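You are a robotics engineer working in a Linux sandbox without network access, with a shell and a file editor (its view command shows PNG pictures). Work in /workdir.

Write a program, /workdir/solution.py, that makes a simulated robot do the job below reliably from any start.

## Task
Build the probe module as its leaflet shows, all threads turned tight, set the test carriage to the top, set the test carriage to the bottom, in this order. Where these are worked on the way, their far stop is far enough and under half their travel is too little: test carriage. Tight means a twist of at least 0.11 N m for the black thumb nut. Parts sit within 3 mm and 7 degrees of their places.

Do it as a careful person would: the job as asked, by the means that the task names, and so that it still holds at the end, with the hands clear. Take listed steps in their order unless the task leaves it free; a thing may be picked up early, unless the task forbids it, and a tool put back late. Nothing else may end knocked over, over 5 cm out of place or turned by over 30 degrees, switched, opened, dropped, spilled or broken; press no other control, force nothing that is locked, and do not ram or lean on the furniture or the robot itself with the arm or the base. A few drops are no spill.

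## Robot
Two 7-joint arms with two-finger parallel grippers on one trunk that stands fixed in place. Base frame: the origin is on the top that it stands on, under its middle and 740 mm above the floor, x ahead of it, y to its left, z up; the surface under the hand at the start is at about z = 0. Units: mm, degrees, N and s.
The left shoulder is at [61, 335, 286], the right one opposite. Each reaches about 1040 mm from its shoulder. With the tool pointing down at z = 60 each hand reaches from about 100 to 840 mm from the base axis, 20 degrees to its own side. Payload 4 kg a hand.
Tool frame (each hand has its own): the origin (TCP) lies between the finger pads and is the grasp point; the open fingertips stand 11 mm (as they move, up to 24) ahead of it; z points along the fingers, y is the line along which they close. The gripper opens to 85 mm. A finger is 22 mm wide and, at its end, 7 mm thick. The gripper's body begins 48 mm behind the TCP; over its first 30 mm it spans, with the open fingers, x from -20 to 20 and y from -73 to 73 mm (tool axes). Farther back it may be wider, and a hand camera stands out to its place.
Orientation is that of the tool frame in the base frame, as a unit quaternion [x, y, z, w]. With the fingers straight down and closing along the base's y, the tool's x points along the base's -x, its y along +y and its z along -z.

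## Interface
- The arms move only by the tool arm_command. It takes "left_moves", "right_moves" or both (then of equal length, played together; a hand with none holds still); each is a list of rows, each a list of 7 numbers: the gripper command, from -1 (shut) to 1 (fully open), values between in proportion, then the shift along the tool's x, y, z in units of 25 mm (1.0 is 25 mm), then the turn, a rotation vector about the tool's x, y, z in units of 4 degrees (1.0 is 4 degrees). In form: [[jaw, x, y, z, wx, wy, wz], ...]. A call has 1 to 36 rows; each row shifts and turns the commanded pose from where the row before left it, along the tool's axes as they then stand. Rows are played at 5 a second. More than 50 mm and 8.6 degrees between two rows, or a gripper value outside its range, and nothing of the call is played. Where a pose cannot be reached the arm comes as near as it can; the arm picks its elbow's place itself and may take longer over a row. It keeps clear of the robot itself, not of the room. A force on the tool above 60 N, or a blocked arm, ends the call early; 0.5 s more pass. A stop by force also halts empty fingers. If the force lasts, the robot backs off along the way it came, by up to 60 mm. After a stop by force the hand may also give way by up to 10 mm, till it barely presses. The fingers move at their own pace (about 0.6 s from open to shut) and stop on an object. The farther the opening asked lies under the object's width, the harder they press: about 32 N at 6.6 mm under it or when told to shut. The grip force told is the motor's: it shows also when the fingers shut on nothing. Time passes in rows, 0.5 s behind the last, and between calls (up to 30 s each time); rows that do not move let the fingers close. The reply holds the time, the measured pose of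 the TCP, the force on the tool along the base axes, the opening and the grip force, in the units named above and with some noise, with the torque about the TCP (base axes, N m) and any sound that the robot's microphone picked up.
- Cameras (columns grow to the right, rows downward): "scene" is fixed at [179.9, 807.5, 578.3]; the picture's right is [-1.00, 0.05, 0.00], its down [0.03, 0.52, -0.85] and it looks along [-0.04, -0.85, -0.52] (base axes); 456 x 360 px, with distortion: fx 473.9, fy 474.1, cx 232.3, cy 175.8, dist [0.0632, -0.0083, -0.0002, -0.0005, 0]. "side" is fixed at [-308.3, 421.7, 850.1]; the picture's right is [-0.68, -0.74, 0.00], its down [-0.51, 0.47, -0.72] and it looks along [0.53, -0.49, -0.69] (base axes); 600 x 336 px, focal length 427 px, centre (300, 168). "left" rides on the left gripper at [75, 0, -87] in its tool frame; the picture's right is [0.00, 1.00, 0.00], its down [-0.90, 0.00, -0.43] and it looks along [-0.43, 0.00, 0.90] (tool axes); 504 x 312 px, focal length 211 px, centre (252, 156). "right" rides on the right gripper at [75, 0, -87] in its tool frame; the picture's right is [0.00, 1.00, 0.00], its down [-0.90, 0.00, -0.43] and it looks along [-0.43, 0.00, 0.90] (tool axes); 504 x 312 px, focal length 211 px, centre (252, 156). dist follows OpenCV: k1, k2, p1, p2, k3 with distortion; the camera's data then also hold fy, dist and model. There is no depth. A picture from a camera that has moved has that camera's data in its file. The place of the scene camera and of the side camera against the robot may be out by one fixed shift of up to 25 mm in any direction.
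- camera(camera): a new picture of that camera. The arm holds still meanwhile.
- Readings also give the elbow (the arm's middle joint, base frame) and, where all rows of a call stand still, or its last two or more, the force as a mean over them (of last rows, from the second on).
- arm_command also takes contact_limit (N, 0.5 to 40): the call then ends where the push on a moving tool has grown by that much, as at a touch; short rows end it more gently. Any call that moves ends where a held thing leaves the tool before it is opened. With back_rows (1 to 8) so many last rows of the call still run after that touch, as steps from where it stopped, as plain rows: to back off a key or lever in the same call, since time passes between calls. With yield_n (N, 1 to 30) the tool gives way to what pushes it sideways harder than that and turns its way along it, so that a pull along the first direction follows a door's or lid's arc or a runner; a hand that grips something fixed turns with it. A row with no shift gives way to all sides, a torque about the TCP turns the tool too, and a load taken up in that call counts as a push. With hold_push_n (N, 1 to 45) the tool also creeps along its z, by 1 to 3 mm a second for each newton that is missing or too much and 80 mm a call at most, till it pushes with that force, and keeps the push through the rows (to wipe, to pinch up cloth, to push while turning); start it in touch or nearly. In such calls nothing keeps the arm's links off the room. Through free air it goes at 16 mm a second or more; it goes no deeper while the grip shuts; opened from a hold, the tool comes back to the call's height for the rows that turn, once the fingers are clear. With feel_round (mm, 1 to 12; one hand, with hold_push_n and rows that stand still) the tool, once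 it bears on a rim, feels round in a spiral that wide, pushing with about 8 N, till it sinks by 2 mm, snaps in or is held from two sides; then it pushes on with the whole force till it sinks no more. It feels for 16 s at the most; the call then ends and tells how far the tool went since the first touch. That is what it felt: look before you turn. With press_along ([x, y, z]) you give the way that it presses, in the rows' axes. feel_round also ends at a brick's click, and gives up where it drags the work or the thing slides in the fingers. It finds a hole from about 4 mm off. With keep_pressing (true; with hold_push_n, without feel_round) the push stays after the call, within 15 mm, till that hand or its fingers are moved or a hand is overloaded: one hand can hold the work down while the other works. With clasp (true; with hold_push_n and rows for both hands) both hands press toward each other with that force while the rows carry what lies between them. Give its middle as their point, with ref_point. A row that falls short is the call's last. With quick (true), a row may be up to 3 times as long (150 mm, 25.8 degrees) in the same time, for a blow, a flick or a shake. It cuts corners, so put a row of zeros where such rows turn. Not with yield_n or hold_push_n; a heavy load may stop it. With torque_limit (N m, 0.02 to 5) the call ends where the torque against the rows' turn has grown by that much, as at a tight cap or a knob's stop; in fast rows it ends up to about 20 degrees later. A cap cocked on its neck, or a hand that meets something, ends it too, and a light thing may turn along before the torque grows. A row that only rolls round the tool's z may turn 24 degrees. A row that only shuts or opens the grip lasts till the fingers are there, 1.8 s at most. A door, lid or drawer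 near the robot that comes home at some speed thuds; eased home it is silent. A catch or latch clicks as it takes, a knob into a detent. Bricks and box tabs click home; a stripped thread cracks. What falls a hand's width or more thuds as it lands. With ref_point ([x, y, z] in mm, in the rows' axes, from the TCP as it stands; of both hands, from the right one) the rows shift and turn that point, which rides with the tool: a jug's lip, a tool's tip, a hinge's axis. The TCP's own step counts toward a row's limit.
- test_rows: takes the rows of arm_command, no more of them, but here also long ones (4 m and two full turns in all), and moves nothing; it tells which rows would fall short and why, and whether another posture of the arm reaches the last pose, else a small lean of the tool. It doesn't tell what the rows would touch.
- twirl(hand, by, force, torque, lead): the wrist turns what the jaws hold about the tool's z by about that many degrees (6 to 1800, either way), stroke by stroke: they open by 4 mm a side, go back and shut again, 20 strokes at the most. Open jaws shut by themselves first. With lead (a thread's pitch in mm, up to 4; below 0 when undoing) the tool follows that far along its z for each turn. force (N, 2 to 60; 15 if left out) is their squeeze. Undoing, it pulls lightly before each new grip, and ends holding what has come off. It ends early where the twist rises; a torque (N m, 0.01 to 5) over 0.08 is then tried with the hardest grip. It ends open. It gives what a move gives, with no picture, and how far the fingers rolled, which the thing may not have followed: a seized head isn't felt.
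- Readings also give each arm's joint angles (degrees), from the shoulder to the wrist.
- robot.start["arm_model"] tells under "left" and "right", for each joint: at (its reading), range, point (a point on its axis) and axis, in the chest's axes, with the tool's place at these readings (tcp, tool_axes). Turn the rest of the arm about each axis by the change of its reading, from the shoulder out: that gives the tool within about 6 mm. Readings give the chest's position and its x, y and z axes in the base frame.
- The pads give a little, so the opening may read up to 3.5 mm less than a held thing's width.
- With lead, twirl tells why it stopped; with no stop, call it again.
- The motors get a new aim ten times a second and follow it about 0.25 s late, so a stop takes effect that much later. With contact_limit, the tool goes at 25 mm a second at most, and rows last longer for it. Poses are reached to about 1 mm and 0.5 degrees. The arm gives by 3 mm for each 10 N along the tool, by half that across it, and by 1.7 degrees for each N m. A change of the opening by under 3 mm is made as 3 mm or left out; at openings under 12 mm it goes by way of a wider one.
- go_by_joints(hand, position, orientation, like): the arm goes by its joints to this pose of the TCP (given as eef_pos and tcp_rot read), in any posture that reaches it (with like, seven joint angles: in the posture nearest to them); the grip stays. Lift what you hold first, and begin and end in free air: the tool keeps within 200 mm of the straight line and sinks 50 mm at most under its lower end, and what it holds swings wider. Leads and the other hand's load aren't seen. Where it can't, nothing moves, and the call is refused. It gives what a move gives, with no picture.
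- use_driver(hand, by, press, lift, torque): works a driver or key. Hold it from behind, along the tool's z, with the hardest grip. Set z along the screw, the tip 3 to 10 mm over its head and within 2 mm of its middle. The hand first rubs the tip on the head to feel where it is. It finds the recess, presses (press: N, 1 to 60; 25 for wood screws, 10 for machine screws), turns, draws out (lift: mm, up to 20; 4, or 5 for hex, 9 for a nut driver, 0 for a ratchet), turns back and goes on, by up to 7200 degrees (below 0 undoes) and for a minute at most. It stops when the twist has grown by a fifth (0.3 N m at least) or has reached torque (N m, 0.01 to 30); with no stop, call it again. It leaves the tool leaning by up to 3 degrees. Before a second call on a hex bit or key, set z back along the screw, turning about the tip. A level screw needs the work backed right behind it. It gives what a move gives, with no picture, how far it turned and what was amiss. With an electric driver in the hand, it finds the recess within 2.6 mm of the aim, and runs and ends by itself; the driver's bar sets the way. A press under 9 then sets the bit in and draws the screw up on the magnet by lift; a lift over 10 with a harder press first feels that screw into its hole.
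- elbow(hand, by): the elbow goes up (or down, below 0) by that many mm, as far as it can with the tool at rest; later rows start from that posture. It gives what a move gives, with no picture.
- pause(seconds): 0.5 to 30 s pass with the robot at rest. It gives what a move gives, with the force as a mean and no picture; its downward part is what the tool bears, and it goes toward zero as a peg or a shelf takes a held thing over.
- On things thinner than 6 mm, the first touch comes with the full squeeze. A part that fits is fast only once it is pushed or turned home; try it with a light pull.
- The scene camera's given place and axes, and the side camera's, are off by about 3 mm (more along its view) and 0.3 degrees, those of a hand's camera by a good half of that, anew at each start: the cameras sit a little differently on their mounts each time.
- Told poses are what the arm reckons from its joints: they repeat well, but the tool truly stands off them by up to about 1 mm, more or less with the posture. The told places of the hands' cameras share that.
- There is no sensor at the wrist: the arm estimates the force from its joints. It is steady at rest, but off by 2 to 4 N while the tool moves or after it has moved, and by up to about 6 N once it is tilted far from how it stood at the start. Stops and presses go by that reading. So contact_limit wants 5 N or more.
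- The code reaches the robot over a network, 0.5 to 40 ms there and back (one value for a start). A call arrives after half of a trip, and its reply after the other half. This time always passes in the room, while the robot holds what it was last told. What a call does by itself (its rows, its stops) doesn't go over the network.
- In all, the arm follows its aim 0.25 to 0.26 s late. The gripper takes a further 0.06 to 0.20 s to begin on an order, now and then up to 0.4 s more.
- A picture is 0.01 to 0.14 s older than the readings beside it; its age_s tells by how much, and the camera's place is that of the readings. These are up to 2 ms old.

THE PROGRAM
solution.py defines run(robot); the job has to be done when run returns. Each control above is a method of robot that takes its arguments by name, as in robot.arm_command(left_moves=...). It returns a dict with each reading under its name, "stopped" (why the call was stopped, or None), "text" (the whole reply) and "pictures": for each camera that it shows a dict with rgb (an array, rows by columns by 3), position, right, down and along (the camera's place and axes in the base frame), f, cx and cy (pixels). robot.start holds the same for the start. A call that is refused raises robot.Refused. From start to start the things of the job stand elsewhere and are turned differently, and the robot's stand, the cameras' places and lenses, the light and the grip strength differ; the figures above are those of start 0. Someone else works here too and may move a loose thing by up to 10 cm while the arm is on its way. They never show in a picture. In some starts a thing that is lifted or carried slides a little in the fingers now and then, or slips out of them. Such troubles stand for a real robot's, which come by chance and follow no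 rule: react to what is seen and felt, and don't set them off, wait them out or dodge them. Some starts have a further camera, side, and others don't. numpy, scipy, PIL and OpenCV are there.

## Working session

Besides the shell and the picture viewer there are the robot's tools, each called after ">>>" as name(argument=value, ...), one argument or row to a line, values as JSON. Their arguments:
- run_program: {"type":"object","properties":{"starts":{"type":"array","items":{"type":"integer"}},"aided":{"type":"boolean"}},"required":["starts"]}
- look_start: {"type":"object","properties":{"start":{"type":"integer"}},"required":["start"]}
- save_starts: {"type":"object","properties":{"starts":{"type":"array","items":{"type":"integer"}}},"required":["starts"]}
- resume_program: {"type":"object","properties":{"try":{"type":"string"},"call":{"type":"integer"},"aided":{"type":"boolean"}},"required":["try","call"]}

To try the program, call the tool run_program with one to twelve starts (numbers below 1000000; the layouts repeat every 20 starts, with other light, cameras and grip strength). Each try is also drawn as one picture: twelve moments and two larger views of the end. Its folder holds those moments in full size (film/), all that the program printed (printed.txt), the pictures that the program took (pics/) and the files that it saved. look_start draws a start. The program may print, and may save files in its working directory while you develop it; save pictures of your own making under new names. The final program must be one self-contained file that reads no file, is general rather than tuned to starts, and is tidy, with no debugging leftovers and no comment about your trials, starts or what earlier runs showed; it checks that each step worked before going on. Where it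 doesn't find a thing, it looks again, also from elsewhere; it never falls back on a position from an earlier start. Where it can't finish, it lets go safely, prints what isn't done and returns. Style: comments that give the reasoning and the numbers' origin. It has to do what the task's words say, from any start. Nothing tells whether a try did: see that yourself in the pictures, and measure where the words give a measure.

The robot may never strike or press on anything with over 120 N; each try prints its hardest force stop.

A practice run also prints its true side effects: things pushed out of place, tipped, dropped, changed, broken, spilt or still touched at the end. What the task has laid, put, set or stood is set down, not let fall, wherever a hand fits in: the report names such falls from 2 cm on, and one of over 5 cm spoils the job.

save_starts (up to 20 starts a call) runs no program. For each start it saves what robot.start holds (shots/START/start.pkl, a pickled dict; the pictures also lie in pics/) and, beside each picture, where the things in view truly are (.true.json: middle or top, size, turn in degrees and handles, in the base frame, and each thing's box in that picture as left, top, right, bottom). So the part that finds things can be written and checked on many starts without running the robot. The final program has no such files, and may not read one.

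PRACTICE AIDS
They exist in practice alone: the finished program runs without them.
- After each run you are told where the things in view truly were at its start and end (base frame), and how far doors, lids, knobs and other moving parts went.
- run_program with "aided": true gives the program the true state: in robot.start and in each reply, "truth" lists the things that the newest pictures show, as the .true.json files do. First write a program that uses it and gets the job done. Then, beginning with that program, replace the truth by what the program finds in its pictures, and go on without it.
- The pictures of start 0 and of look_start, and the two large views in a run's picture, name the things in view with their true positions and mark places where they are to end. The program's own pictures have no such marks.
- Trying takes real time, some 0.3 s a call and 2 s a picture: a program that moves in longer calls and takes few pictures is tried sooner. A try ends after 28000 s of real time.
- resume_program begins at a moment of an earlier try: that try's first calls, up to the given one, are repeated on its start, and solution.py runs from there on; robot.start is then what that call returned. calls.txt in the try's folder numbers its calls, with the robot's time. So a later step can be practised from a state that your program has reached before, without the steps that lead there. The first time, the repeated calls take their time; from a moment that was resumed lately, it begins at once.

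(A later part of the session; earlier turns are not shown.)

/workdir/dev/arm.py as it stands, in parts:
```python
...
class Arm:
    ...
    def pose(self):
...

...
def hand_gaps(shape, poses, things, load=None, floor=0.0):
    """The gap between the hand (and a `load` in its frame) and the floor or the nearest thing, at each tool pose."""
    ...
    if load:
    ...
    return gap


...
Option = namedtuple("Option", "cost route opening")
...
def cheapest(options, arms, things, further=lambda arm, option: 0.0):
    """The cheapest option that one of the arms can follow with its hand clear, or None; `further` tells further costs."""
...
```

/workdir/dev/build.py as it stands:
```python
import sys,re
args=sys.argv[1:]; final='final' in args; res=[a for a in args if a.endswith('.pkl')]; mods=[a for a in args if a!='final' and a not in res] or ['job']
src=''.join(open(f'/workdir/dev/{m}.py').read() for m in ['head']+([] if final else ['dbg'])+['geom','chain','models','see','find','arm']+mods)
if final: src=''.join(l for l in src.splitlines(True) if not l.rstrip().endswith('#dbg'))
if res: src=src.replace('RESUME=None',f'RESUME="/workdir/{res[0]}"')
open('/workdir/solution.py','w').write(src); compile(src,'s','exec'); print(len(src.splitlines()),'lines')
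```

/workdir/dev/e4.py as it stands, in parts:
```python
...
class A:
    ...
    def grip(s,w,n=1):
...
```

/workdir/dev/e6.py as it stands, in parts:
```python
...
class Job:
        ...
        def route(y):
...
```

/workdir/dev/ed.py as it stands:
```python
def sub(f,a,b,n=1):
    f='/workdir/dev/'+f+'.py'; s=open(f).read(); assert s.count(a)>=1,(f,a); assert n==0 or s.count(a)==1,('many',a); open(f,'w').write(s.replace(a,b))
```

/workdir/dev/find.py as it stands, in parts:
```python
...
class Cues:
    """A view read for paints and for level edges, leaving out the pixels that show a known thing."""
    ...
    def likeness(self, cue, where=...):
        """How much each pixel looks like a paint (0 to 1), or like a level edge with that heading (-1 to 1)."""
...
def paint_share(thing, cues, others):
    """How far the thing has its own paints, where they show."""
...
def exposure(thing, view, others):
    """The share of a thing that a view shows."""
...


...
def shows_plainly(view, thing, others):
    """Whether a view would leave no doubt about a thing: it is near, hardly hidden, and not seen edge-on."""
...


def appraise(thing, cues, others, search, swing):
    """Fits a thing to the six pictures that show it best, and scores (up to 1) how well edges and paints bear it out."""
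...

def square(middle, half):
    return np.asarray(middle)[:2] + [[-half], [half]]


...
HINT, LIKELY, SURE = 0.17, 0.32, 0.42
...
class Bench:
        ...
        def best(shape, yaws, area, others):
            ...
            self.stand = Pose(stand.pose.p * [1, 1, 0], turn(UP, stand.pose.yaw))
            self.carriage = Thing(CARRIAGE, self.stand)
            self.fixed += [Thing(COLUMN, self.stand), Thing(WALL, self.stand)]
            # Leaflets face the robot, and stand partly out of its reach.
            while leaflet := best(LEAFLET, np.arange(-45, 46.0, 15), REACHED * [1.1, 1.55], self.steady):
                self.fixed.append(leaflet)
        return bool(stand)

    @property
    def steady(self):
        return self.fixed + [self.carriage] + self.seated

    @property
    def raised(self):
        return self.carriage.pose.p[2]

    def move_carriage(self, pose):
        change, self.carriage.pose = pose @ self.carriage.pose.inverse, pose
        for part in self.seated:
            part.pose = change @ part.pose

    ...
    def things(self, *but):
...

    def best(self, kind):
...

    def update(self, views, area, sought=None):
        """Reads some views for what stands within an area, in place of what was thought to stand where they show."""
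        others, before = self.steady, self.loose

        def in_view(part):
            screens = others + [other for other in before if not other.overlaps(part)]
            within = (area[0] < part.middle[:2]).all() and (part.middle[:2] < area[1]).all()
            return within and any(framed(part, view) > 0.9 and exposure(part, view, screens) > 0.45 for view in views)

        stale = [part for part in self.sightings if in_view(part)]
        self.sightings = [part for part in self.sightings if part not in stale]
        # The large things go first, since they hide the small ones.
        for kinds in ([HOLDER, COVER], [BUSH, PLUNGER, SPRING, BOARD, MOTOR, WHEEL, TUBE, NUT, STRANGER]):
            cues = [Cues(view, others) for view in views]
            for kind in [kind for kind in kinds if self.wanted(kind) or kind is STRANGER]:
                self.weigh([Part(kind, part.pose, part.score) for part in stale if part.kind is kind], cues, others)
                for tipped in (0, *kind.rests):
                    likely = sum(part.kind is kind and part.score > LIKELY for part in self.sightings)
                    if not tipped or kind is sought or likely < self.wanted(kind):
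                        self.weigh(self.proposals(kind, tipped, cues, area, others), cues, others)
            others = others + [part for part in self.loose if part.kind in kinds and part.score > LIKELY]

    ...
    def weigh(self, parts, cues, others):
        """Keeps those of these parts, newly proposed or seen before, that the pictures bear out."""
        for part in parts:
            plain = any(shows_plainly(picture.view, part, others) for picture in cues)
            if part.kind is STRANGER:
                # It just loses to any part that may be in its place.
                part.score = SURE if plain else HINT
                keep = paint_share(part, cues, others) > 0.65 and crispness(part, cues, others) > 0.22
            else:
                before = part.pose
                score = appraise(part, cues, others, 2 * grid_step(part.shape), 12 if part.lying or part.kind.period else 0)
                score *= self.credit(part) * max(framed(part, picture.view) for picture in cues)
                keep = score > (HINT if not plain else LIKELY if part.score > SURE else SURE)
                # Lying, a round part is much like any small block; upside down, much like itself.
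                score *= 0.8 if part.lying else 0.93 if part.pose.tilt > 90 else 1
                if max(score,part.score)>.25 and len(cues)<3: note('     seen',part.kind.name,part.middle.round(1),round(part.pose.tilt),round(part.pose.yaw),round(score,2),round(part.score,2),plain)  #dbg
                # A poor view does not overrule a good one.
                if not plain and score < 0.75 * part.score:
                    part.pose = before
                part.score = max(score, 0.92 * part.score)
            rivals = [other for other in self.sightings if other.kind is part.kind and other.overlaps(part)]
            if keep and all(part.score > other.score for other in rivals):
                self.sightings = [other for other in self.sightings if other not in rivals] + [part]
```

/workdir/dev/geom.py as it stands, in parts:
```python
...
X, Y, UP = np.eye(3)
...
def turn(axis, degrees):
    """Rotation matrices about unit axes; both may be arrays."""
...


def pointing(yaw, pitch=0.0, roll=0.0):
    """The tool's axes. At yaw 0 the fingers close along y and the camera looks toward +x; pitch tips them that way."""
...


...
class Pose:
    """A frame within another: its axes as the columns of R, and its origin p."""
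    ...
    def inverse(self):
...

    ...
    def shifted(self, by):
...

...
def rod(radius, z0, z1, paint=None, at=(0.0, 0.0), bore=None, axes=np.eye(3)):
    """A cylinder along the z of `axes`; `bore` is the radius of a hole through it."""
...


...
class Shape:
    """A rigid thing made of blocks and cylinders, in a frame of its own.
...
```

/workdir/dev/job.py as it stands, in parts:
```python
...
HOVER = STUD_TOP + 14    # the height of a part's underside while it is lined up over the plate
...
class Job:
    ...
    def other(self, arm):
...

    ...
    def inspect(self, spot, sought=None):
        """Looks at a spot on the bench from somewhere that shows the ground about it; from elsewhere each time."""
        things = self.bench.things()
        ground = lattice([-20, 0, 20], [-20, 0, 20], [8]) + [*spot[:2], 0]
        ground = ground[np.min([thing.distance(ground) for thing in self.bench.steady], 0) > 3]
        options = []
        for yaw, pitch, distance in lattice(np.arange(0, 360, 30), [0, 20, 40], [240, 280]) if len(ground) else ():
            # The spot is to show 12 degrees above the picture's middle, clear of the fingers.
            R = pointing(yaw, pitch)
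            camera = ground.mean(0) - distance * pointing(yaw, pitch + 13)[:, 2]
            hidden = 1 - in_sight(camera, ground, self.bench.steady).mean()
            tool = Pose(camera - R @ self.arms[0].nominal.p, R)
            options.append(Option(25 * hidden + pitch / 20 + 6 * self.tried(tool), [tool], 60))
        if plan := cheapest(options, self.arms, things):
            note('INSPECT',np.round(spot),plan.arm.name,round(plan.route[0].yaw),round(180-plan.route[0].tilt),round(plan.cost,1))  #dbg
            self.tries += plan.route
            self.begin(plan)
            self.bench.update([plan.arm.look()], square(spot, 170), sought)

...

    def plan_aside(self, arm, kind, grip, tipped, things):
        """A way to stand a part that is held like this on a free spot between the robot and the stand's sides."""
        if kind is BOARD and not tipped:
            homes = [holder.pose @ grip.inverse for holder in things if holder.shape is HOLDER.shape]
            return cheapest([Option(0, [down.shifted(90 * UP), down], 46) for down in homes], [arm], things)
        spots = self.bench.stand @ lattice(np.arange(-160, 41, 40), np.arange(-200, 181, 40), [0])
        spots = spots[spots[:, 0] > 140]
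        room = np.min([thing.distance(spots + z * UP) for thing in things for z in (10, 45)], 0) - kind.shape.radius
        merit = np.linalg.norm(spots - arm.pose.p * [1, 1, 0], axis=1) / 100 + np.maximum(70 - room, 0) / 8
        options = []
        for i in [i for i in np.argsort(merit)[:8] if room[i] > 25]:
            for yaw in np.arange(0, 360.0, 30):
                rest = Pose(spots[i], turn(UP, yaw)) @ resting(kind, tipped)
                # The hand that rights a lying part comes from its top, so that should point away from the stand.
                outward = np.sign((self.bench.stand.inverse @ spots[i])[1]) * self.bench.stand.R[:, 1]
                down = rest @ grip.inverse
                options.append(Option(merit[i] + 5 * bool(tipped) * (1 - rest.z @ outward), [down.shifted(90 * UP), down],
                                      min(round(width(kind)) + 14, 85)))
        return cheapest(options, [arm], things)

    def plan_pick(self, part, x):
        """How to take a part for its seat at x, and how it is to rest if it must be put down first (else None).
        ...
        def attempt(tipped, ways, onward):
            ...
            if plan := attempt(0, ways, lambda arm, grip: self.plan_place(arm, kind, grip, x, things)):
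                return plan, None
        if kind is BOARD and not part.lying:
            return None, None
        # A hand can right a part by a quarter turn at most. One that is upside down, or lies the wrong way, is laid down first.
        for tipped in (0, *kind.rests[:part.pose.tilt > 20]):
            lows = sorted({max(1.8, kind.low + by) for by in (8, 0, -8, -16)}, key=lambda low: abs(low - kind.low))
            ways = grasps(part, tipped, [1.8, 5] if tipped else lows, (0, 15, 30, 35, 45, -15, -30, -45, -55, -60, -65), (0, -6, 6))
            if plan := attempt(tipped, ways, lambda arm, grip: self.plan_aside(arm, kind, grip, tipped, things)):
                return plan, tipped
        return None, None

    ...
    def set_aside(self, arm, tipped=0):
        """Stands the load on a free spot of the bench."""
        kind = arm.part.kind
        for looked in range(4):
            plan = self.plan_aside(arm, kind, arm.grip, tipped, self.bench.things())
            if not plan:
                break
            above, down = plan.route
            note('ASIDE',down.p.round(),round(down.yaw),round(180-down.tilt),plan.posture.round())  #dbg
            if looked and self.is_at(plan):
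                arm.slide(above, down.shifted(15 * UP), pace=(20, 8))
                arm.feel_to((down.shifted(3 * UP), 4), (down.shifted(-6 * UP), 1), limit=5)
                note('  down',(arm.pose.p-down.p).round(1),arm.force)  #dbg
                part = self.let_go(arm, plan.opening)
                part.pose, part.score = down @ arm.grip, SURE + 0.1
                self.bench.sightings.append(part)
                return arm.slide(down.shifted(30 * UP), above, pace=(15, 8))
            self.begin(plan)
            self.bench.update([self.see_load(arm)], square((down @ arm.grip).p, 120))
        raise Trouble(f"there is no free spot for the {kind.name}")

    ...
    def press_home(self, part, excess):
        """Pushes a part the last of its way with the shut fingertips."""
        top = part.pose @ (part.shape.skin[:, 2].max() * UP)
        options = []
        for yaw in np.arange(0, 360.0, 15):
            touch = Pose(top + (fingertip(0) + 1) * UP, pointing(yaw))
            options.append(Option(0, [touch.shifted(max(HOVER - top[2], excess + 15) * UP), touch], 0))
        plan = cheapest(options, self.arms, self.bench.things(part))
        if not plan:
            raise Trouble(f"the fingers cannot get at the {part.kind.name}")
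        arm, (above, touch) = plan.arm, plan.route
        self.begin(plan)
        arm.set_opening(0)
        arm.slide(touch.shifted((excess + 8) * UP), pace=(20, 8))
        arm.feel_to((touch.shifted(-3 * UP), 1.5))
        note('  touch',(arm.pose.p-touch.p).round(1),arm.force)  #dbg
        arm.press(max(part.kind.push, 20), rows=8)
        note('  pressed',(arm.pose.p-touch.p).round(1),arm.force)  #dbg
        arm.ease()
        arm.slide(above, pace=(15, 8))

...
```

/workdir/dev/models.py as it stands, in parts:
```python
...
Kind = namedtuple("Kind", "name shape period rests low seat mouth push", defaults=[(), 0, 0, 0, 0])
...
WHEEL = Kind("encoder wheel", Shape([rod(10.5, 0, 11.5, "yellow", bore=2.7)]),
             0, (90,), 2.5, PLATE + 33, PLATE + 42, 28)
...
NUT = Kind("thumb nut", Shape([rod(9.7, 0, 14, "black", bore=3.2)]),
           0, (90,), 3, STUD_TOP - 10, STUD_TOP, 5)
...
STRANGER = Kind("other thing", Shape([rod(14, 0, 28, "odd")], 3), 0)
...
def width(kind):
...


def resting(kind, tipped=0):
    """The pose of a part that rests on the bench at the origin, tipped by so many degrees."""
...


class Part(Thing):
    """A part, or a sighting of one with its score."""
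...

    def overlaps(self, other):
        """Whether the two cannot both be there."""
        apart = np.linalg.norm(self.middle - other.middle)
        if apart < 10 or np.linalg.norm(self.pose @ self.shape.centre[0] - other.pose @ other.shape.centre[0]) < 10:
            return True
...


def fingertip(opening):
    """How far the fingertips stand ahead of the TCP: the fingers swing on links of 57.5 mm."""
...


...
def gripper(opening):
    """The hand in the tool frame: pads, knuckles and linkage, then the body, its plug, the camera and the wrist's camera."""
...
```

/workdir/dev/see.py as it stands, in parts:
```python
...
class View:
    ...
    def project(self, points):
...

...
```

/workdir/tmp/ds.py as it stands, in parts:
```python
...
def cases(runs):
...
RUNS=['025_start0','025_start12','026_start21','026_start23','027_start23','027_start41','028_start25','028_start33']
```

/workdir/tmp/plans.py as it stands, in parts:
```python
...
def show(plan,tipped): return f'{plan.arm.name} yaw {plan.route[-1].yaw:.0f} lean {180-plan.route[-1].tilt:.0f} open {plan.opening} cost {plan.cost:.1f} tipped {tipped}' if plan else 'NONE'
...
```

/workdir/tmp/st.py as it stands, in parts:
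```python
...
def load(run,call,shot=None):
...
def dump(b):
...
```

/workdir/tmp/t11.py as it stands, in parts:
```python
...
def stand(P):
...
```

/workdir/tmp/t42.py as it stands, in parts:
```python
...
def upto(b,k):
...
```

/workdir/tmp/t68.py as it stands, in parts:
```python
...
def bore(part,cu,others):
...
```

```bash
cd /workdir && cat > /tmp/e.py <<'E'
from ed import sub
sub('find','''    return np.mean([np.mean(values) for values in likeness.values() if values] or 0.0)
''','''    return min((np.mean(values) for values in likeness.values() if values), default=0.0)
''')
sub('find','''"steel": (0.3, 0.55), "white"''','''"steel": (0.3, 0.55), "bright": (0.5, 0.8), "white"''')
sub('models','''TUBE = Kind("spacer tube", Shape([rod(7.45, 0, 58, "steel", bore=3.75)]),''','''# A tube's wall is as grey as the bench; it is known by its bright top with the dark bore.
TUBE = Kind("spacer tube", Shape([rod(7.45, 0, 57.7, "steel", bore=3.75), rod(7.45, 57.7, 58, "bright"), rod(3.75, 57.7, 58.02, "black")]),''')
E
cd dev && PYTHONPATH=. python /tmp/e.py && cd .. && python dev/build.py && cd tmp && cat > t72.py <<'E'
from ds import *
cv2.setNumThreads(1)
P=[p for p in pickle.load(open(f'props{args[0]}.pkl','rb')) if p['kind'] in('spacer tube','motor') and p['score']>.24 and p['y']<280 and p['framed']>.9]
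K={k.name:k for k in NAMES.values()}
for run,c,b,v,T in cases(RUNS[int(args[0])::2]):
    others=b.steady+[p for p in b.loose if p.kind in (S.HOLDER,S.COVER) and p.score>S.LIKELY]; cu=None
    for p in P:
        if p['run']!=run or p['call']!=c: continue
        cu=cu or [S.Cues(v,others)]; q=S.Part(K[p['kind']],S.Pose(*p['pose'])); p['new']=S.appraise(q,cu,others,3,12*q.lying)
    for part in b.loose:
        if part.kind in (S.BOARD,) and S.exposure(part,v,b.things(part))>.5:
            cu=cu or [S.Cues(v,b.steady)]; q=S.Part(part.kind,part.pose); sc=S.appraise(q,cu,b.things(part),5,12); print(part.kind.name,round(sc,2),round(S.paint_share(q,cu,b.things(part)),2),end='; ')
pickle.dump([p for p in P if 'new' in p],open(f'feat{args[0]}.pkl','wb'))
if args[0]=='0':
  F,job,b,view=load('029_start45',190); base=b.carriage.pose
  for c,up,o in ((218,65,60),(227,65,35),(241,65,20),(273,15,60),(344,0,60),(368,65,60),(379,65,60),(487,63,60)):
    b.move_carriage(base.shifted(up*S.UP)); v=view(c,o); t=S.Part(S.TUBE,S.Pose([363.5,2.5,0])); cu=[S.Cues(v,b.steady)]
    print(c,S.shows_plainly(v,t,b.steady),S.exposure(t,v,b.steady).round(2),S.appraise(t,cu,b.steady,5,0).round(2))
E
export OMP_NUM_THREADS=1 OPENBLAS_NUM_THREADS=1; time (python t72.py 0 & python t72.py 1; wait); python t63.py
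```

```text
2135 lines
sensor board 0.33 0.36; sensor board 0.17 0.86; sensor board 0.12 0.13; sensor board 0.0 0.0; sensor board 0.0 0.0; sensor board 0.47 0.62; sensor board 0.69 0.88; sensor board 0.64 0.83; sensor board 0.21 0.24; sensor board 0.51 0.63; sensor board 0.0 0.31; sensor board 0.31 0.56; sensor board 0.05 0.15; sensor board 0.0 0.0; sensor board 0.73 0.89; sensor board 0.54 0.61; sensor board 0.54 0.6; sensor board 0.45 0.57; sensor board 0.52 0.86; sensor board 0.59 0.81; sensor board 0.23 0.39; sensor board 0.29 0.25; sensor board 0.16 0.26; sensor board 0.3 0.16; sensor board 0.14 0.19; sensor board 0.21 0.94; sensor board 0.0 0.0; sensor board 0.12 0.86; sensor board 0.04 0.0; sensor board 0.0 0.89; sensor board 0.0 0.89; sensor board 0.0 0.89; sensor board 0.51 0.59; sensor board 0.13 0.15; sensor board 0.21 0.52; sensor board 0.0 0.87; sensor board 0.03 0.02; sensor board 0.13 0.17; sensor board 0.0 0.93; sensor board 0.41 0.9; sensor board 0.15 0.0; sensor board 0.06 0.0; sensor board 0.0 0.0; sensor board 0.11 0.15; sensor board 0.0 0.63; sensor board 0.16 0.21; sensor board 0.11 0.24; sensor board 0.0 0.88; sensor board 0.26 0.1; sensor board 0.25 0.42; sensor board 0.14 0.9; sensor board 0.08 0.06; sensor board 0.33 0.24; sensor board 0.45 0.43; sensor board 0.28 0.25; sensor board 0.27 0.14; sensor board 0.34 0.24; sensor board 0.51 0.6; sensor board 0.14 0.13; sensor board 0.18 0.28; sensor board 0.41 0.37; sensor board 0.41 0.37; sensor board 0.16 0.25; sensor board 0.4 0.45; sensor board 0.4 0.43; sensor board 0.28 0.16; sensor board 0.37 0.29; sensor board 0.0 0.55; sensor board 0.36 0.63; sensor board 0.31 0.29; sensor board 0.32 0.21; sensor board 0.0 0.53; sensor board 0.14 0.13; sensor board 0.19 0.25; sensor board 0.34 0.26; sensor board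 0.34 0.24; sensor board 0.58 0.82; sensor board 0.19 0.66; sensor board 0.08 0.88; sensor board 0.19 0.23; sensor board 0.27 0.1; sensor board 0.39 0.32; sensor board 0.33 0.33; sensor board 0.07 0.22; sensor board 0.4 0.58; sensor board 0.16 0.2; sensor board 0.29 0.15; sensor board 0.23 0.34; sensor board 0.0 0.89; sensor board 0.5 0.91; sensor board 0.0 0.98; sensor board 0.0 0.9; sensor board 0.0 1.0; sensor board 0.26 0.45; sensor board 0.12 0.16; sensor board 0.0 0.88; sensor board 0.51 0.69; sensor board 0.0 0.76; sensor board 0.0 0.13; sensor board 0.15 0.77; sensor board 0.0 0.92; sensor board 0.0 0.95; sensor board 0.15 0.29; sensor board 0.0 0.9; sensor board 0.26 0.91; sensor board 0.19 0.77; sensor board 0.0 0.94; sensor board 0.15 0.12; sensor board 0.44 0.66; sensor board 0.5 0.61; sensor board 0.32 0.74; sensor board 0.19 0.81; sensor board 0.53 0.7; sensor board 0.11 0.0; sensor board 0.05 0.07; sensor board 0.19 0.84; sensor board 0.0 0.91; sensor board 0.48 0.53; sensor board 0.16 0.89; sensor board 0.08 0.84; sensor board 0.17 0.45; sensor board 0.0 0.78; sensor board 0.0 0.64; sensor board 0.39 0.37; sensor board 0.04 0.89; sensor board 0.18 0.91; sensor board 0.08 0.0; sensor board 0.34 0.43; sensor board 0.53 0.79; sensor board 0.3 0.8; sensor board 0.0 0.36; sensor board 0.0 0.0; sensor board 0.0 0.0; sensor board 0.0 0.93; sensor board 0.49 0.7; sensor board 0.26 0.19; 218 False 0.25 0.23
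227 False 0.25 0.12
241 False 0.25 0.21
273 True 1.0 0.57
344 True 1.0 0.64
368 True 1.0 0.22
379 True 1.0 0.36
487 True 1.0 0.26
motor 22 129 14 0
    base true [0.44 0.54 0.61] [0.46 0.53]  false [0.35 0.42 0.51]  otherkind [0.29 0.44]  tipped [0. 0.]
     new true [0.43 0.48 0.62] [0.44 0.51]  false [0.16 0.29 0.43]  otherkind [0.28 0.44]  tipped [0. 0.]
spacer tube 38 582 10 6
    base true [0.38 0.46 0.58] [0.45 0.55]  false [0.33 0.4  0.55]  otherkind [0.47 0.56]  tipped [0.32 0.34]
     new true [0.45 0.52 0.63] [0.47 0.55]  false [0.16 0.33 0.55]  otherkind [0.22 0.31]  tipped [0.18 0.24]
real	0m36.069s
user	0m41.727s
sys	0m1.514s
```

```bash
cd /workdir && cat > /tmp/e.py <<'E'
from ed import sub
sub('find','''    return min((np.mean(values) for values in likeness.values() if values), default=0.0)
''','''    return np.mean([np.mean(values) for values in likeness.values() if values] or 0.0)
''')
E
cd dev && PYTHONPATH=. python /tmp/e.py && cd .. && python dev/build.py && cd tmp && python - <<'E'
s=open('t72.py').read()
s=s.replace("print(part.kind.name,round(sc,2),round(S.paint_share(q,cu,b.things(part)),2),end='; ')","new=S.paint_share(q,cu,b.things(part)); o=old(q,cu,b.things(part)); so=sc/(.3+.7*new)*(.3+.7*o); so>.3 and print(round(so,2),round(sc,2),end='; ')")
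s=s.replace("K={k","""src=open('/tmp/find_old.py').read(); G=dict(vars(S)); exec(src[src.index('def paint_share'):src.index('def crispness')],G); old=G['paint_share']
K={k""")
open('t72.py','w').write(s)
E
export OMP_NUM_THREADS=1 OPENBLAS_NUM_THREADS=1; time (python t72.py 0 & python t72.py 1; wait); python t63.py
```

```text
2135 lines
0.45 0.45; 0.52 0.52; 0.69 0.69; 0.64 0.64; 0.32 0.32; 0.55 0.55; 0.35 0.35; 0.74 0.74; 0.59 0.59; 0.59 0.59; 0.51 0.51; 0.52 0.52; 0.6 0.6; 0.44 0.44; 0.49 0.49; 0.59 0.59; 0.42 0.42; 0.46 0.46; 0.32 0.31; 0.5 0.5; 0.56 0.56; 0.42 0.42; 0.45 0.45; 0.52 0.52; 0.57 0.57; 0.51 0.51; 0.54 0.54; 0.52 0.52; 0.49 0.49; 0.46 0.46; 0.51 0.51; 0.41 0.41; 0.45 0.45; 0.5 0.5; 0.51 0.51; 0.48 0.48; 0.6 0.6; 0.31 0.26; 0.47 0.47; 0.55 0.55; 0.46 0.46; 0.45 0.45; 0.49 0.49; 0.31 0.3; 0.52 0.52; 0.32 0.31; 0.56 0.56; 0.48 0.48; 0.57 0.57; 0.34 0.34; 0.55 0.55; 0.57 0.57; 0.53 0.53; 0.45 0.45; 0.55 0.55; 0.56 0.56; 0.39 0.39; 218 False 0.25 0.23
227 False 0.25 0.12
241 False 0.25 0.21
273 True 1.0 0.58
344 True 1.0 0.65
368 True 1.0 0.25
379 True 1.0 0.45
487 True 1.0 0.29
motor 22 129 14 0
    base true [0.44 0.54 0.61] [0.46 0.53]  false [0.35 0.42 0.51]  otherkind [0.29 0.44]  tipped [0. 0.]
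     new true [0.43 0.5  0.62] [0.44 0.52]  false [0.2  0.29 0.43]  otherkind [0.28 0.44]  tipped [0. 0.]
spacer tube 38 582 10 6
    base true [0.38 0.46 0.58] [0.45 0.55]  false [0.33 0.4  0.55]  otherkind [0.47 0.56]  tipped [0.32 0.34]
     new true [0.48 0.54 0.64] [0.48 0.57]  false [0.26 0.36 0.56]  otherkind [0.48 0.54]  tipped [0.18 0.24]
real	0m36.663s
user	0m42.571s
sys	0m1.531s
```

```bash
cd /workdir && cat > /tmp/e.py <<'E'
from ed import sub
sub('find','''"steel": (0.3, 0.55), "bright": (0.5, 0.8), "white"''','''"steel": (0.3, 0.55), "white"''')
sub('models','''# A tube's wall is as grey as the bench; it is known by its bright top with the dark bore.
TUBE = Kind("spacer tube", Shape([rod(7.45, 0, 57.7, "steel", bore=3.75), rod(7.45, 57.7, 58, "bright"), rod(3.75, 57.7, 58.02, "black")]),''',
'''# A tube is as grey as the bench, so its dark bore is made much of.
TUBE = Kind("spacer tube", Shape([rod(7.45, 0, 58, "steel", bore=3.75), rod(3.75, 58, 58.02, "black")]),''')
sub('models','''    def overlaps(self, other):''','''    @property
    def top(self):
        return self.pose @ (self.shape.skin[:, 2].max() * UP)

    def overlaps(self, other):''')
sub('job','''        top = part.pose @ (part.shape.skin[:, 2].max() * UP)
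        options = []
        for yaw in np.arange(0, 360.0, 15):
            touch = Pose(top + (fingertip(0) + 1) * UP, pointing(yaw))
            options.append(Option(0, [touch.shifted(max(HOVER - top[2], excess + 15) * UP), touch], 0))''',
'''        options = []
        for yaw in np.arange(0, 360.0, 15):
            touch = Pose(part.top + (fingertip(0) + 1) * UP, pointing(yaw))
            options.append(Option(0, [touch.shifted(max(HOVER - part.top[2], excess + 15) * UP), touch], 0))''')
sub('find','MOTOR, WHEEL, TUBE, NUT, STRANGER]','MOTOR, WHEEL, NUT, TUBE, STRANGER]')
sub('find','''                keep = score > (HINT if not plain else LIKELY if part.score > SURE else SURE)
''','''                # What was sure is given up only for good reason: it is also what the hands keep clear of.
                keep = score > 0.25 or not plain if part.score > SURE else score > (SURE if plain else HINT)
''')
sub('find','''                part.score = max(score, 0.92 * part.score)
            rivals = [other for other in self.sightings if other.kind is part.kind and other.overlaps(part)]
''','''                part.score = max(score, (0.92 if score > HINT else 0.75) * part.score)
            if any(other.score > part.score and mirage(part, other, cues) for other in self.sightings):
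                continue
            rivals = [other for other in self.sightings if other.kind is part.kind and other.overlaps(part)]
''')
sub('find','''def square(middle, half):''','''def mirage(part, other, cues):
    """Whether a part may be another at the wrong depth, as a nut passes for a tube: their tops coincide in all the pictures."""
    apart = max(np.linalg.norm(picture.view.project(part.top) - picture.view.project(other.top)) for picture in cues)
    return apart < 4 and not part.overlaps(other)


def square(middle, half):''')
sub('job','''        options = []
        for i in [i for i in np.argsort(merit)[:8] if room[i] > 25]:
            for yaw in np.arange(0, 360.0, 30):
                rest = Pose(spots[i], turn(UP, yaw)) @ resting(kind, tipped)
                # The hand that rights a lying part comes from its top, so that should point away from the stand.
                outward = np.sign((self.bench.stand.inverse @ spots[i])[1]) * self.bench.stand.R[:, 1]
                down = rest @ grip.inverse
                options.append(Option(merit[i] + 5 * bool(tipped) * (1 - rest.z @ outward), [down.shifted(90 * UP), down],
                                      min(round(width(kind)) + 14, 85)))
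        return cheapest(options, [arm], things)
''','''        opening, options = min(round(width(kind)) + 14, 85), []
        # A part that sits deeper in the fingers than planned is let go a millimetre or two above the bench.
        held = resting(kind, tipped) @ grip.inverse
        held = held.shifted(np.clip(1.5 - hand_gaps(gripper(opening), [held], [])[0], 0, 4) * UP)
        for i in [i for i in np.argsort(merit) if room[i] > 25][:count]:
            # The hand that rights a lying part comes from its top, so that should point away from the stand.
            outward = np.sign((self.bench.stand.inverse @ spots[i])[1]) * self.bench.stand.R[:, 1]
            for yaw in np.arange(0, 360.0, 30):
                down = Pose(spots[i], turn(UP, yaw)) @ held
                cost = merit[i] + 5 * bool(tipped) * (1 - (down @ grip).z @ outward)
                options.append(Option(cost, [down.shifted(90 * UP), down], opening))
        return cheapest(options, [arm], things)
''')
sub('job','''    def plan_aside(self, arm, kind, grip, tipped, things):
        """A way to stand a part that is held like this on a free spot between the robot and the stand's sides."""''',
'''    def plan_aside(self, arm, kind, grip, tipped, things, near, count):
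        """A way to stand a part that is held like this on a free spot of the bench, one of so many about a point."""''')
sub('job','merit = np.linalg.norm(spots - arm.pose.p * [1, 1, 0], axis=1)','merit = np.linalg.norm(spots - near * [1, 1, 0], axis=1)')
sub('job','''            if plan := attempt(tipped, ways, lambda arm, grip: self.plan_aside(arm, kind, grip, tipped, things)):''',
'''            if plan := attempt(tipped, ways, lambda arm, grip: self.plan_aside(arm, kind, grip, tipped, things, part.middle, 8)):''')
E
cd dev && PYTHONPATH=. python /tmp/e.py && cd .. && grep -n "PLAN\|ASIDE\|TROUBLE\|shut\|grip\|in hand\|CARR" runs/029_start37/log.txt | tail -20 | cut -c1-220
```

```text
115:[ 279.7   39 #160]   in hand 0.62 [0.2 0.1 0. ] -0.0 0.63 [-0.9  0.2  2.3] 0.3 0.62 w 28.1 true [(array([ 0.26, -0.39,  0.54]), 0)]
116:[ 279.7   39 #160]   grip [0.2 0.1 0. ]
117:[ 283.2   39 #163]   in hand 0.75 [0.2 0.  0. ] -0.0 0.75 [ 0.4  0.  -0.1] 1.6 0.73 w 28.1 true [(array([-0.11, -0.55,  0.09]), 0)]
119:[ 286.8   39 #167]   in hand 0.71 [-0. -0. -0.] -0.0 0.71 [ 0.6 -0.  -0.6] 1.4 0.73 w 28.1 true [(array([-0.41, -0.11,  0.37]), 0)]
120:[ 288.0   39 #169]   in hand 0.69 [-0. -0. -0.] 0.0 0.7 [ 0.7 -0.1 -0.8] 1.5 0.73 w 28.1 true [(array([-0.3 , -0.13,  0.07]), 0)]
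127:[ 306.1   42 #180] PLAN encoder wheel [388.7  55.8   5.8] 0 0 0.37 none [([390.0, 54.0, 6.0], 0, -59.0, None)]
134:[ 319.1   46 #185] PLAN encoder wheel [388.7  55.5   5.7] 0 0 0.7 none [([390.0, 54.0, 6.0], 0, -59.0, None)]
135:[ 319.1   46 #185] CARRIAGE (65.0,) right 90 30 [ 84.  -65.7  64.4] 24 3.7 [ 17.  25.   0. 114. -46.  42. -71.]
137:[ 333.0   46 #194]   shut 16.1 [1.  0.2 0.6] [ 2.2 -1.1  0.8]
147:[ 346.9   49 #207] PLAN encoder wheel [388.9  54.7   5.7] 0 0 0.76 left yaw -120 lean 60 open 35 cost 27.1 tipped 0 [  77.   67.    0.   64.   36.   98. -149.] [([390.0, 54.0, 6.0], 0, -59.0, None)]
153:[ 382.9   53 #214] PLAN encoder wheel [390.7  54.8   5.7] 0 0 0.7 left yaw -120 lean 60 open 35 cost 18.5 tipped 0 [  77.   67.    0.   64.   37.   98. -149.] [([390.0, 54.0, 6.0], 0, -59.0, None)]
155:[ 392.1   53 #219]   shut 20.7 33.6 [-0.6  0.1 -0.6] [ 0.3 -1.6  2.9]
156:[ 392.1   53 #220]   in hand 0.24 [ 1.2 -0.1  0. ] -0.0 0.61 [-0.1 -0.   1.6] -0.5 0.62 w 20.7 true [(array([0.44, 0.01, 0.52]), 0)]
157:[ 392.1   53 #220]   grip [ 1.2 -0.   0. ]
158:[ 395.6   53 #223]   in hand 0.57 [ 0.7 -0.   0. ] 0.0 0.56 [-2.6 -0.   3.5] -0.9 0.58 w 20.7 true [(array([-0.64,  0.46,  0.52]), 0)]
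159:[ 395.6   53 #223] TROUBLE there is no free spot for the encoder wheel
161:[ 397.1   53 #224] TROUBLE there is no free spot for the encoder wheel
163:[ 398.0   54 #225] TROUBLE there is no free spot for the encoder wheel
165:[ 399.1   54 #226] TROUBLE there is no free spot for the encoder wheel
167:[ 400.1   54 #227] TROUBLE there is no free spot for the encoder wheel
```

```bash
cd /workdir && cat > /tmp/e.py <<'E'
from ed import sub
sub('job','''        """Stands the load on a free spot of the bench."""
        kind = arm.part.kind
        for looked in range(4):
            plan = self.plan_aside(arm, kind, arm.grip, tipped, self.bench.things())
            if not plan:
                break
''','''        """Stands the load on a free spot of the bench, which is looked at first; if need be far off, or on another side."""
        kind = arm.part.kind
        for looked in range(4):
            plans = (self.plan_aside(arm, kind, arm.grip, rest, self.bench.things(), arm.part.middle, count)
                     for rest in dict.fromkeys((tipped, 0, *kind.rests)) for count in (8, 60))
            if not (plan := next(filter(None, plans), None)):
                break
''')
sub('job','''                part.pose, part.score = down @ arm.grip, SURE + 0.1
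''','''                rest = down @ arm.grip
                part.pose, part.score = rest.shifted(-(rest @ kind.shape.skin)[:, 2].min() * UP), SURE + 0.1
''')
E
cd dev && PYTHONPATH=. python /tmp/e.py && cd .. && python dev/build.py && cd tmp && cat > t73.py <<'E'
from st import *
F,job,b,view=load('029_start37',180); b.move_carriage(b.carriage.pose.shifted(65*S.UP))
W=b.best(S.WHEEL); W.pose=S.Pose([390.7,54.8,0]); t=time.time(); plan,tp=job.plan_pick(W,S.POCKET_X); print(show(plan,tp),time.time()-t)
grip=plan.route[-1].inverse@W.pose
for d in ([0,0,0],[1.2,0,0],[-1.2,0,0],[2.5,0,-1]):
    t=time.time(); p=job.plan_aside(plan.arm,S.WHEEL,grip.shifted(d),0,b.things(W),W.middle,8); print(p and (p.route[-1].p.round(1),round(p.cost,1),(p.route[-1]@grip.shifted(d)).p.round(1)),time.time()-t)
t=time.time(); p=job.plan_aside(plan.arm,S.WHEEL,grip,90,b.things(W),W.middle,60); print(p and p.cost,time.time()-t)
E
export OMP_NUM_THREADS=1 OPENBLAS_NUM_THREADS=1; python t73.py; cat t26.py
```

```text
2151 lines
left yaw 90 lean 55 open 35 cost 22.4 tipped 0 2.202967882156372
(array([350.3, 145.5,  24.7]), np.float64(5.9), array([344.5, 135.3,   0. ])) 0.08569622039794922
(array([350.7, 146.1,  23.9]), np.float64(5.9), array([344.5, 135.3,   0.1])) 0.0841672420501709
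(array([350. , 144.9,  25.7]), np.float64(5.9), array([344.5, 135.3,   0. ])) 0.08513569831848145
(array([350.6, 146. ,  23.9]), np.float64(5.9), array([344.5, 135.3,   1.7])) 0.08637475967407227
None 0.18933820724487305
from lib import *
import resource
cv2.setNumThreads(1)
for n in map(int,sys.argv[1:]):
    W=world(n); V=survey(n); T=truth(n); t0=time.time()
    B=Bench(W['fixed'][2:3]+W['fixed'][5:]); B.find_stand(V); t1=time.time(); B.update(V,REACHED); pickle.dump([(p.kind.name,p.pose.p,p.pose.R,p.score) for p in B.sightings],open(f'sight{n}.pkl','wb'))
    L=B.loose; out=[]; cnt={}
    for p in L:
        if p.kind is STRANGER: continue
        cnt[p.kind.name]=cnt.get(p.kind.name,0)+1
        d=[np.linalg.norm((p.middle-x['centre'])[:2]) for x in T]; i=int(np.argmin(d)); ok=(NAMES.get(T[i]['name']) is p.kind or p.kind is HOLDER) and d[i]<5
        spare=cnt[p.kind.name]>B.wanted(p.kind)
        if not ok or spare or p.pose.tilt>3 or p.score<.36 or (p.kind is BOARD and abs(wrap(p.pose.yaw-W['holder'].yaw))>5): out.append(f"{'' if ok else 'FALSE '}{'spare ' if spare else ''}{p.kind.name} {p.middle.round().astype(int).tolist()} t{p.pose.tilt:.0f} {p.score:.2f}")
    miss=[k.name for k in NAMES.values() if cnt.get(k.name,0)<B.wanted(k)]
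    print(n,(B.stand.p-W['S'].p).round(1),len(B.fixed),'strangers',sum(p.kind is STRANGER for p in L),'MISS',miss,out,round(t1-t0),round(time.time()-t1),'s',resource.getrusage(0).ru_maxrss//1000,flush=True)
```

```bash
cd /workdir/tmp && export OMP_NUM_THREADS=1 OPENBLAS_NUM_THREADS=1; mkdir -p old; cp sight*.pkl old/; time (python t26.py 0 2 4 6 8 10 12 14 16 18 > o0.txt & python t26.py 1 3 5 7 9 11 13 15 17 19 > o1.txt; wait); cat o0.txt o1.txt | cut -c1-400
```

```text
0 [ 0.3  0.6 -0. ] 7 strangers 10 MISS [] ['sensor board [382, 229, 20] t0 0.33'] 7 18 s 534
2 [-1.8 -0.1 -0. ] 7 strangers 13 MISS [] ['sensor board [224, 202, 20] t0 0.24'] 7 31 s 563
4 [-0.5  0.6  0. ] 7 strangers 5 MISS [] ['FALSE holder [325, 238, 12] t0 0.50', 'sensor board [369, 227, 20] t0 0.21'] 8 33 s 602
6 [-0.4  0.7  0. ] 7 strangers 12 MISS [] ['sensor board [304, 86, 20] t0 0.30'] 8 32 s 602
8 [-0.1  0.3 -0. ] 7 strangers 9 MISS ['sensor board'] [] 8 33 s 602
10 [ 0.8 -0.   0. ] 7 strangers 6 MISS [] ['FALSE sensor board [185, -179, 1] t92 0.15'] 8 36 s 602
12 [ 0.2  0.8 -0. ] 7 strangers 5 MISS [] ['FALSE thumb nut [334, 32, 7] t0 0.37', 'spacer tube [381, -241, 29] t0 0.32', 'sensor board [332, 228, 20] t0 0.24'] 9 50 s 602
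14 [ 0.4  1.8 -0. ] 7 strangers 5 MISS [] ['spacer tube [436, -59, 29] t0 0.31', 'spacer tube [500, -186, 29] t0 0.31', 'sensor board [313, 167, 20] t0 0.17'] 8 47 s 602
16 [-0.3  0.3 -0. ] 7 strangers 6 MISS [] ['spacer tube [332, -313, 29] t0 0.35', 'sensor board [443, 235, 20] t0 0.34'] 8 19 s 602
18 [ 0.9 -0.7  0. ] 7 strangers 5 MISS [] ['sensor board [461, 194, 20] t0 0.25'] 7 33 s 602
1 [ 0.6  1.1 -0. ] 7 strangers 9 MISS [] ['plunger [419, 225, 8] t85 0.27'] 7 29 s 539
3 [-0.9 -0.4 -0. ] 7 strangers 9 MISS ['sensor board'] ['holder [319, 78, 12] t0 0.31'] 8 32 s 568
5 [-0.1 -0.5  0. ] 7 strangers 5 MISS ['sensor board'] ['FALSE holder [140, 125, 12] t0 0.49', 'encoder wheel [254, 61, 6] t0 0.26', 'FALSE spare thumb nut [510, -7, 7] t0 0.40'] 8 32 s 568
7 [0.3 0.2 0. ] 7 strangers 6 MISS [] ['sensor board [390, 156, 20] t0 0.29'] 8 33 s 570
9 [-0.8  0.  -0. ] 7 strangers 8 MISS [] ['sensor board [345, 176, 20] t0 0.21'] 8 35 s 574
11 [-0.  -0.5 -0. ] 7 strangers 8 MISS [] ['sensor board [327, 261, 20] t0 0.21'] 8 36 s 574
13 [ 0.6  0.5 -0. ] 7 strangers 11 MISS [] ['sensor board [242, 73, 20] t0 0.27'] 8 35 s 575
15 [-0.3  0.  -0. ] 7 strangers 10 MISS [] ['sensor board [317, 178, 20] t0 0.19'] 8 32 s 575
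17 [-0.1 -0.8 -0. ] 6 strangers 11 MISS ['encoder wheel'] ['spacer tube [289, -296, 29] t0 0.34', 'plunger [241, 217, 33] t0 0.32', 'sensor board [281, 207, 20] t0 0.20'] 6 42 s 604
19 [-0.1  0.7  0. ] 7 strangers 4 MISS [] ['spacer tube [475, -131, 29] t0 0.35', 'holder [358, 278, 12] t0 0.34', 'sensor board [392, 251, 20] t0 0.20'] 8 33 s 604
real	6m59.688s
user	13m44.224s
sys	0m1.499s
```

```bash
cd /workdir/tmp && python - <<'E'
import pickle,numpy as np
for n in range(20):
    o=[sorted([(round(float(s),2),p[:2].round().astype(int).tolist()) for k,p,R,s in pickle.load(open(f,'rb')) if k=='spacer tube'],reverse=True)[:3] for f in (f'old/sight{n}.pkl',f'sight{n}.pkl')]
    print(n,o[0],'->',o[1])
E
```

```text
0 [(0.65, [135, -42]), (0.54, [163, -206]), (0.22, [239, 80])] -> [(0.57, [135, -42]), (0.49, [163, -206])]
1 [(0.57, [97, -8]), (0.47, [385, -290])] -> [(0.48, [97, -8]), (0.41, [385, -290])]
2 [(0.51, [38, -217]), (0.48, [284, -108]), (0.18, [326, -66])] -> [(0.42, [284, -108]), (0.37, [38, -217])]
3 [(0.48, [447, -136]), (0.43, [383, -257]), (0.29, [263, 306])] -> [(0.48, [447, -136]), (0.43, [383, -257])]
4 [(0.59, [235, -245]), (0.58, [153, -40]), (0.25, [426, -15])] -> [(0.53, [234, -245]), (0.43, [153, -39])]
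5 [(0.51, [363, 3]), (0.38, [374, -64]), (0.21, [239, 78])] -> [(0.46, [363, 3]), (0.41, [374, -64])]
6 [(0.6, [191, -61]), (0.49, [333, -265]), (0.22, [238, 30])] -> [(0.62, [191, -61]), (0.45, [333, -266])]
7 [(0.66, [260, -15]), (0.5, [376, -357]), (0.21, [287, 31])] -> [(0.64, [260, -15]), (0.52, [376, -357])]
8 [(0.57, [155, -37]), (0.5, [324, -172])] -> [(0.44, [155, -37]), (0.38, [324, -172])]
9 [(0.58, [240, 28]), (0.56, [344, 11])] -> [(0.57, [240, 29]), (0.52, [344, 11])]
10 [(0.52, [337, -61]), (0.5, [365, -199])] -> [(0.46, [337, -61]), (0.4, [365, -199])]
11 [(0.64, [253, 208]), (0.57, [296, -117]), (0.23, [238, 78])] -> [(0.62, [253, 208]), (0.59, [296, -117])]
12 [(0.44, [225, -368]), (0.39, [381, -241])] -> [(0.41, [225, -368]), (0.32, [381, -241]), (0.14, [511, -365])]
13 [(0.57, [303, -147]), (0.53, [111, -252]), (0.22, [238, 31])] -> [(0.59, [303, -147]), (0.51, [111, -252])]
14 [(0.36, [500, -186]), (0.34, [436, -59])] -> [(0.31, [500, -186]), (0.31, [436, -59]), (0.15, [436, 60])]
15 [(0.7, [157, -50]), (0.54, [368, -156])] -> [(0.55, [367, -156]), (0.53, [157, -50])]
16 [(0.42, [387, -31]), (0.4, [332, -313])] -> [(0.39, [387, -30]), (0.35, [332, -313])]
17 [(0.39, [358, -97]), (0.36, [289, -296]), (0.25, [517, 431])] -> [(0.37, [358, -97]), (0.34, [289, -296])]
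18 [(0.51, [182, -255]), (0.48, [193, -346])] -> [(0.48, [182, -255]), (0.45, [193, -346])]
19 [(0.56, [141, -246]), (0.4, [476, -131])] -> [(0.45, [141, -246]), (0.35, [475, -131])]
```

```bash
cd /workdir && cat > /tmp/e.py <<'E'
from ed import sub
sub('find','''GREYS = {"black": (0.68, 0.45), "steel"''','''GREYS = {"black": (0.68, 0.45), "dark": (0.9, 0.55), "steel"''')
sub('models','''rod(3.75, 58, 58.02, "black")''','''rod(3.75, 58, 58.02, "dark")''')
sub('dbg','TRACE_NUT=True','TRACE_NUT=False')
E
cd dev && PYTHONPATH=. python /tmp/e.py && cd .. && python dev/build.py && cd tmp && export OMP_NUM_THREADS=1 OPENBLAS_NUM_THREADS=1; (python t26.py 14 & python t26.py 17; wait) | cut -c1-400
```

```text
2151 lines
14 [ 0.4  1.8 -0. ] 7 strangers 5 MISS [] ['spacer tube [436, -59, 29] t0 0.34', 'spacer tube [500, -186, 29] t0 0.33', 'sensor board [313, 167, 20] t0 0.17'] 8 34 s 570
17 [-0.1 -0.8 -0. ] 6 strangers 11 MISS ['encoder wheel'] ['plunger [241, 217, 33] t0 0.32', 'sensor board [281, 207, 20] t0 0.20'] 7 44 s 606
```

>>> run_program(
  starts=[57,42],
  aided=true,
)

```text
start 57: the program ran to its end; ended at 1027 s after 604 calls; force stops 0; side effects: none; picture: runs/030_start57/film.png
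truly, at the start (base frame, mm): brass guide bush middle [418.0, -64.0, 10.0], turned -106.0 degrees; red probe plunger middle [241.0, 217.0, 34.0], turned 78.0 degrees; blue coil spring middle [365.0, -58.0, 17.0], turned 72.0 degrees; green sensor board middle [281.0, 207.0, 20.0], turned -115.0 degrees; small square motor middle [219.0, 89.0, 21.0], turned 35.0 degrees; spacer tube middle [289.0, -295.0, 29.0], turned -143.0 degrees; spacer tube middle [358.0, -96.0, 29.0], turned -55.0 degrees; white module cover middle [206.0, -38.0, 30.0], turned 69.0 degrees; yellow encoder wheel middle [390.0, 54.0, 6.0], turned -59.0 degrees; black thumb nut middle [297.0, -124.0, 7.0], turned 84.0 degrees; black thumb nut middle [297.0, -203.0, 7.0], turned -118.0 degrees; test carriage middle [415.0, 53.0, 63.0], slid to 0.0 (shut 0.0, open 150.0); purple motor driver middle [405.0, 355.0, 13.0], turned -90.0 degrees; wooden parts holder middle [241.0, 226.0, 12.0], turned -115.0 degrees; yellow fuse module middle [335.0, 355.0, 14.0], turned -90.0 degrees; probe module leaflet middle [631.0, -183.0, 133.0], turned -89.0 degrees
truly, at the end (base frame, mm): brass guide bush middle [321.0, 55.0, 55.0], turned -26.0 degrees; red probe plunger middle [321.0, 55.0, 59.0], turned 108.0 degrees; blue coil spring middle [322.0, 55.0, 92.0], turned 163.0 degrees; green sensor board middle [342.0, 55.0, 75.0], turned -90.0 degrees; small square motor middle [366.0, 55.0, 76.0], turned 0.0 degrees; spacer tube middle [296.0, 55.0, 84.0], turned -143.0 degrees; spacer tube middle [394.0, 55.0, 84.0], turned -70.0 degrees; white module cover middle [346.0, 55.0, 86.0], turned 90.0 degrees; black thumb nut middle [394.0, 55.0, 123.0], turned 28.0 degrees; black thumb nut middle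 [296.0, 55.0, 123.0], turned 154.0 degrees; test carriage middle [415.0, 53.0, 63.0], slid to -0.0 (shut 0.0, open 150.0)
truly, parts that move: test carriage slides from 0 (shut) to 150 (open) mm: 0 at the start, 0 to 150 on the way, -0 at the end

start 42: the program crashed; ended at 522 s after 265 calls; force stops 1, the hardest at 85 N; side effects: none; picture: runs/030_start42/film.png
truly, at the start (base frame, mm): brass guide bush middle [384.0, 149.0, 10.0], turned -132.0 degrees; red probe plunger middle [281.0, -59.0, 28.0], turned 57.0 degrees; blue coil spring middle [196.0, 52.0, 17.0], turned -17.0 degrees; green sensor board middle [226.0, 201.0, 20.0], turned -108.0 degrees; small square motor middle [215.0, -34.0, 21.0], turned -106.0 degrees; spacer tube middle [41.0, -217.0, 29.0], turned 134.0 degrees; spacer tube middle [286.0, -107.0, 29.0], turned 178.0 degrees; white module cover middle [224.0, -238.0, 30.0], turned -32.0 degrees; yellow encoder wheel middle [131.0, -4.0, 6.0], turned -171.0 degrees; black thumb nut middle [326.0, -111.0, 7.0], turned -139.0 degrees; black thumb nut middle [203.0, -119.0, 7.0], turned 2.0 degrees; test carriage middle [315.0, 3.0, 63.0], slid to 0.0 (shut 0.0, open 150.0); probe module leaflet middle [509.0, -263.0, 133.0], turned -96.0 degrees; purple motor driver middle [305.0, 305.0, 13.0], turned -90.0 degrees; wooden parts holder middle [185.0, 214.0, 12.0], turned -108.0 degrees; yellow fuse module middle [235.0, 305.0, 14.0], turned -90.0 degrees
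truly, at the end (base frame, mm): brass guide bush middle [221.0, 9.0, 62.0], turned -169.0 degrees; red probe plunger middle [281.0, -59.0, 28.0], turned 57.0 degrees; blue coil spring middle [196.0, 52.0, 17.0], turned -17.0 degrees; green sensor board middle [226.0, 201.0, 20.0], turned -108.0 degrees; small square motor middle [215.0, -34.0, 21.0], turned -106.0 degrees; spacer tube middle [41.0, -217.0, 29.0], turned 134.0 degrees; spacer tube middle [286.0, -107.0, 29.0], turned 178.0 degrees; white module cover middle [224.0, -238.0, 30.0], turned -32.0 degrees; yellow encoder wheel middle [131.0, -4.0, 6.0], turned -171.0 degrees; black thumb nut middle [326.0, -111.0, 7.0], turned -139.0 degrees; black thumb nut middle [203.0, -119.0, 7.0], turned 2.0 degrees; test carriage middle [315.0, 3.0, 63.0], slid to 0.0 (shut 0.0, open 150.0); white safety link middle [165.0, 305.0, 14.0], turned -90.0 degrees; wooden parts holder middle [185.0, 214.0, 12.0], turned -108.0 degrees; yellow fuse module middle [235.0, 305.0, 14.0], turned -90.0 degrees; grey terminal block middle [165.0, 370.0, 13.0], turned -90.0 degrees
truly, parts that move: test carriage slides from 0 (shut) to 150 (open) mm: 0 at the start, 0 to 0 on the way, 0 at the end
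practice: too many calls
```

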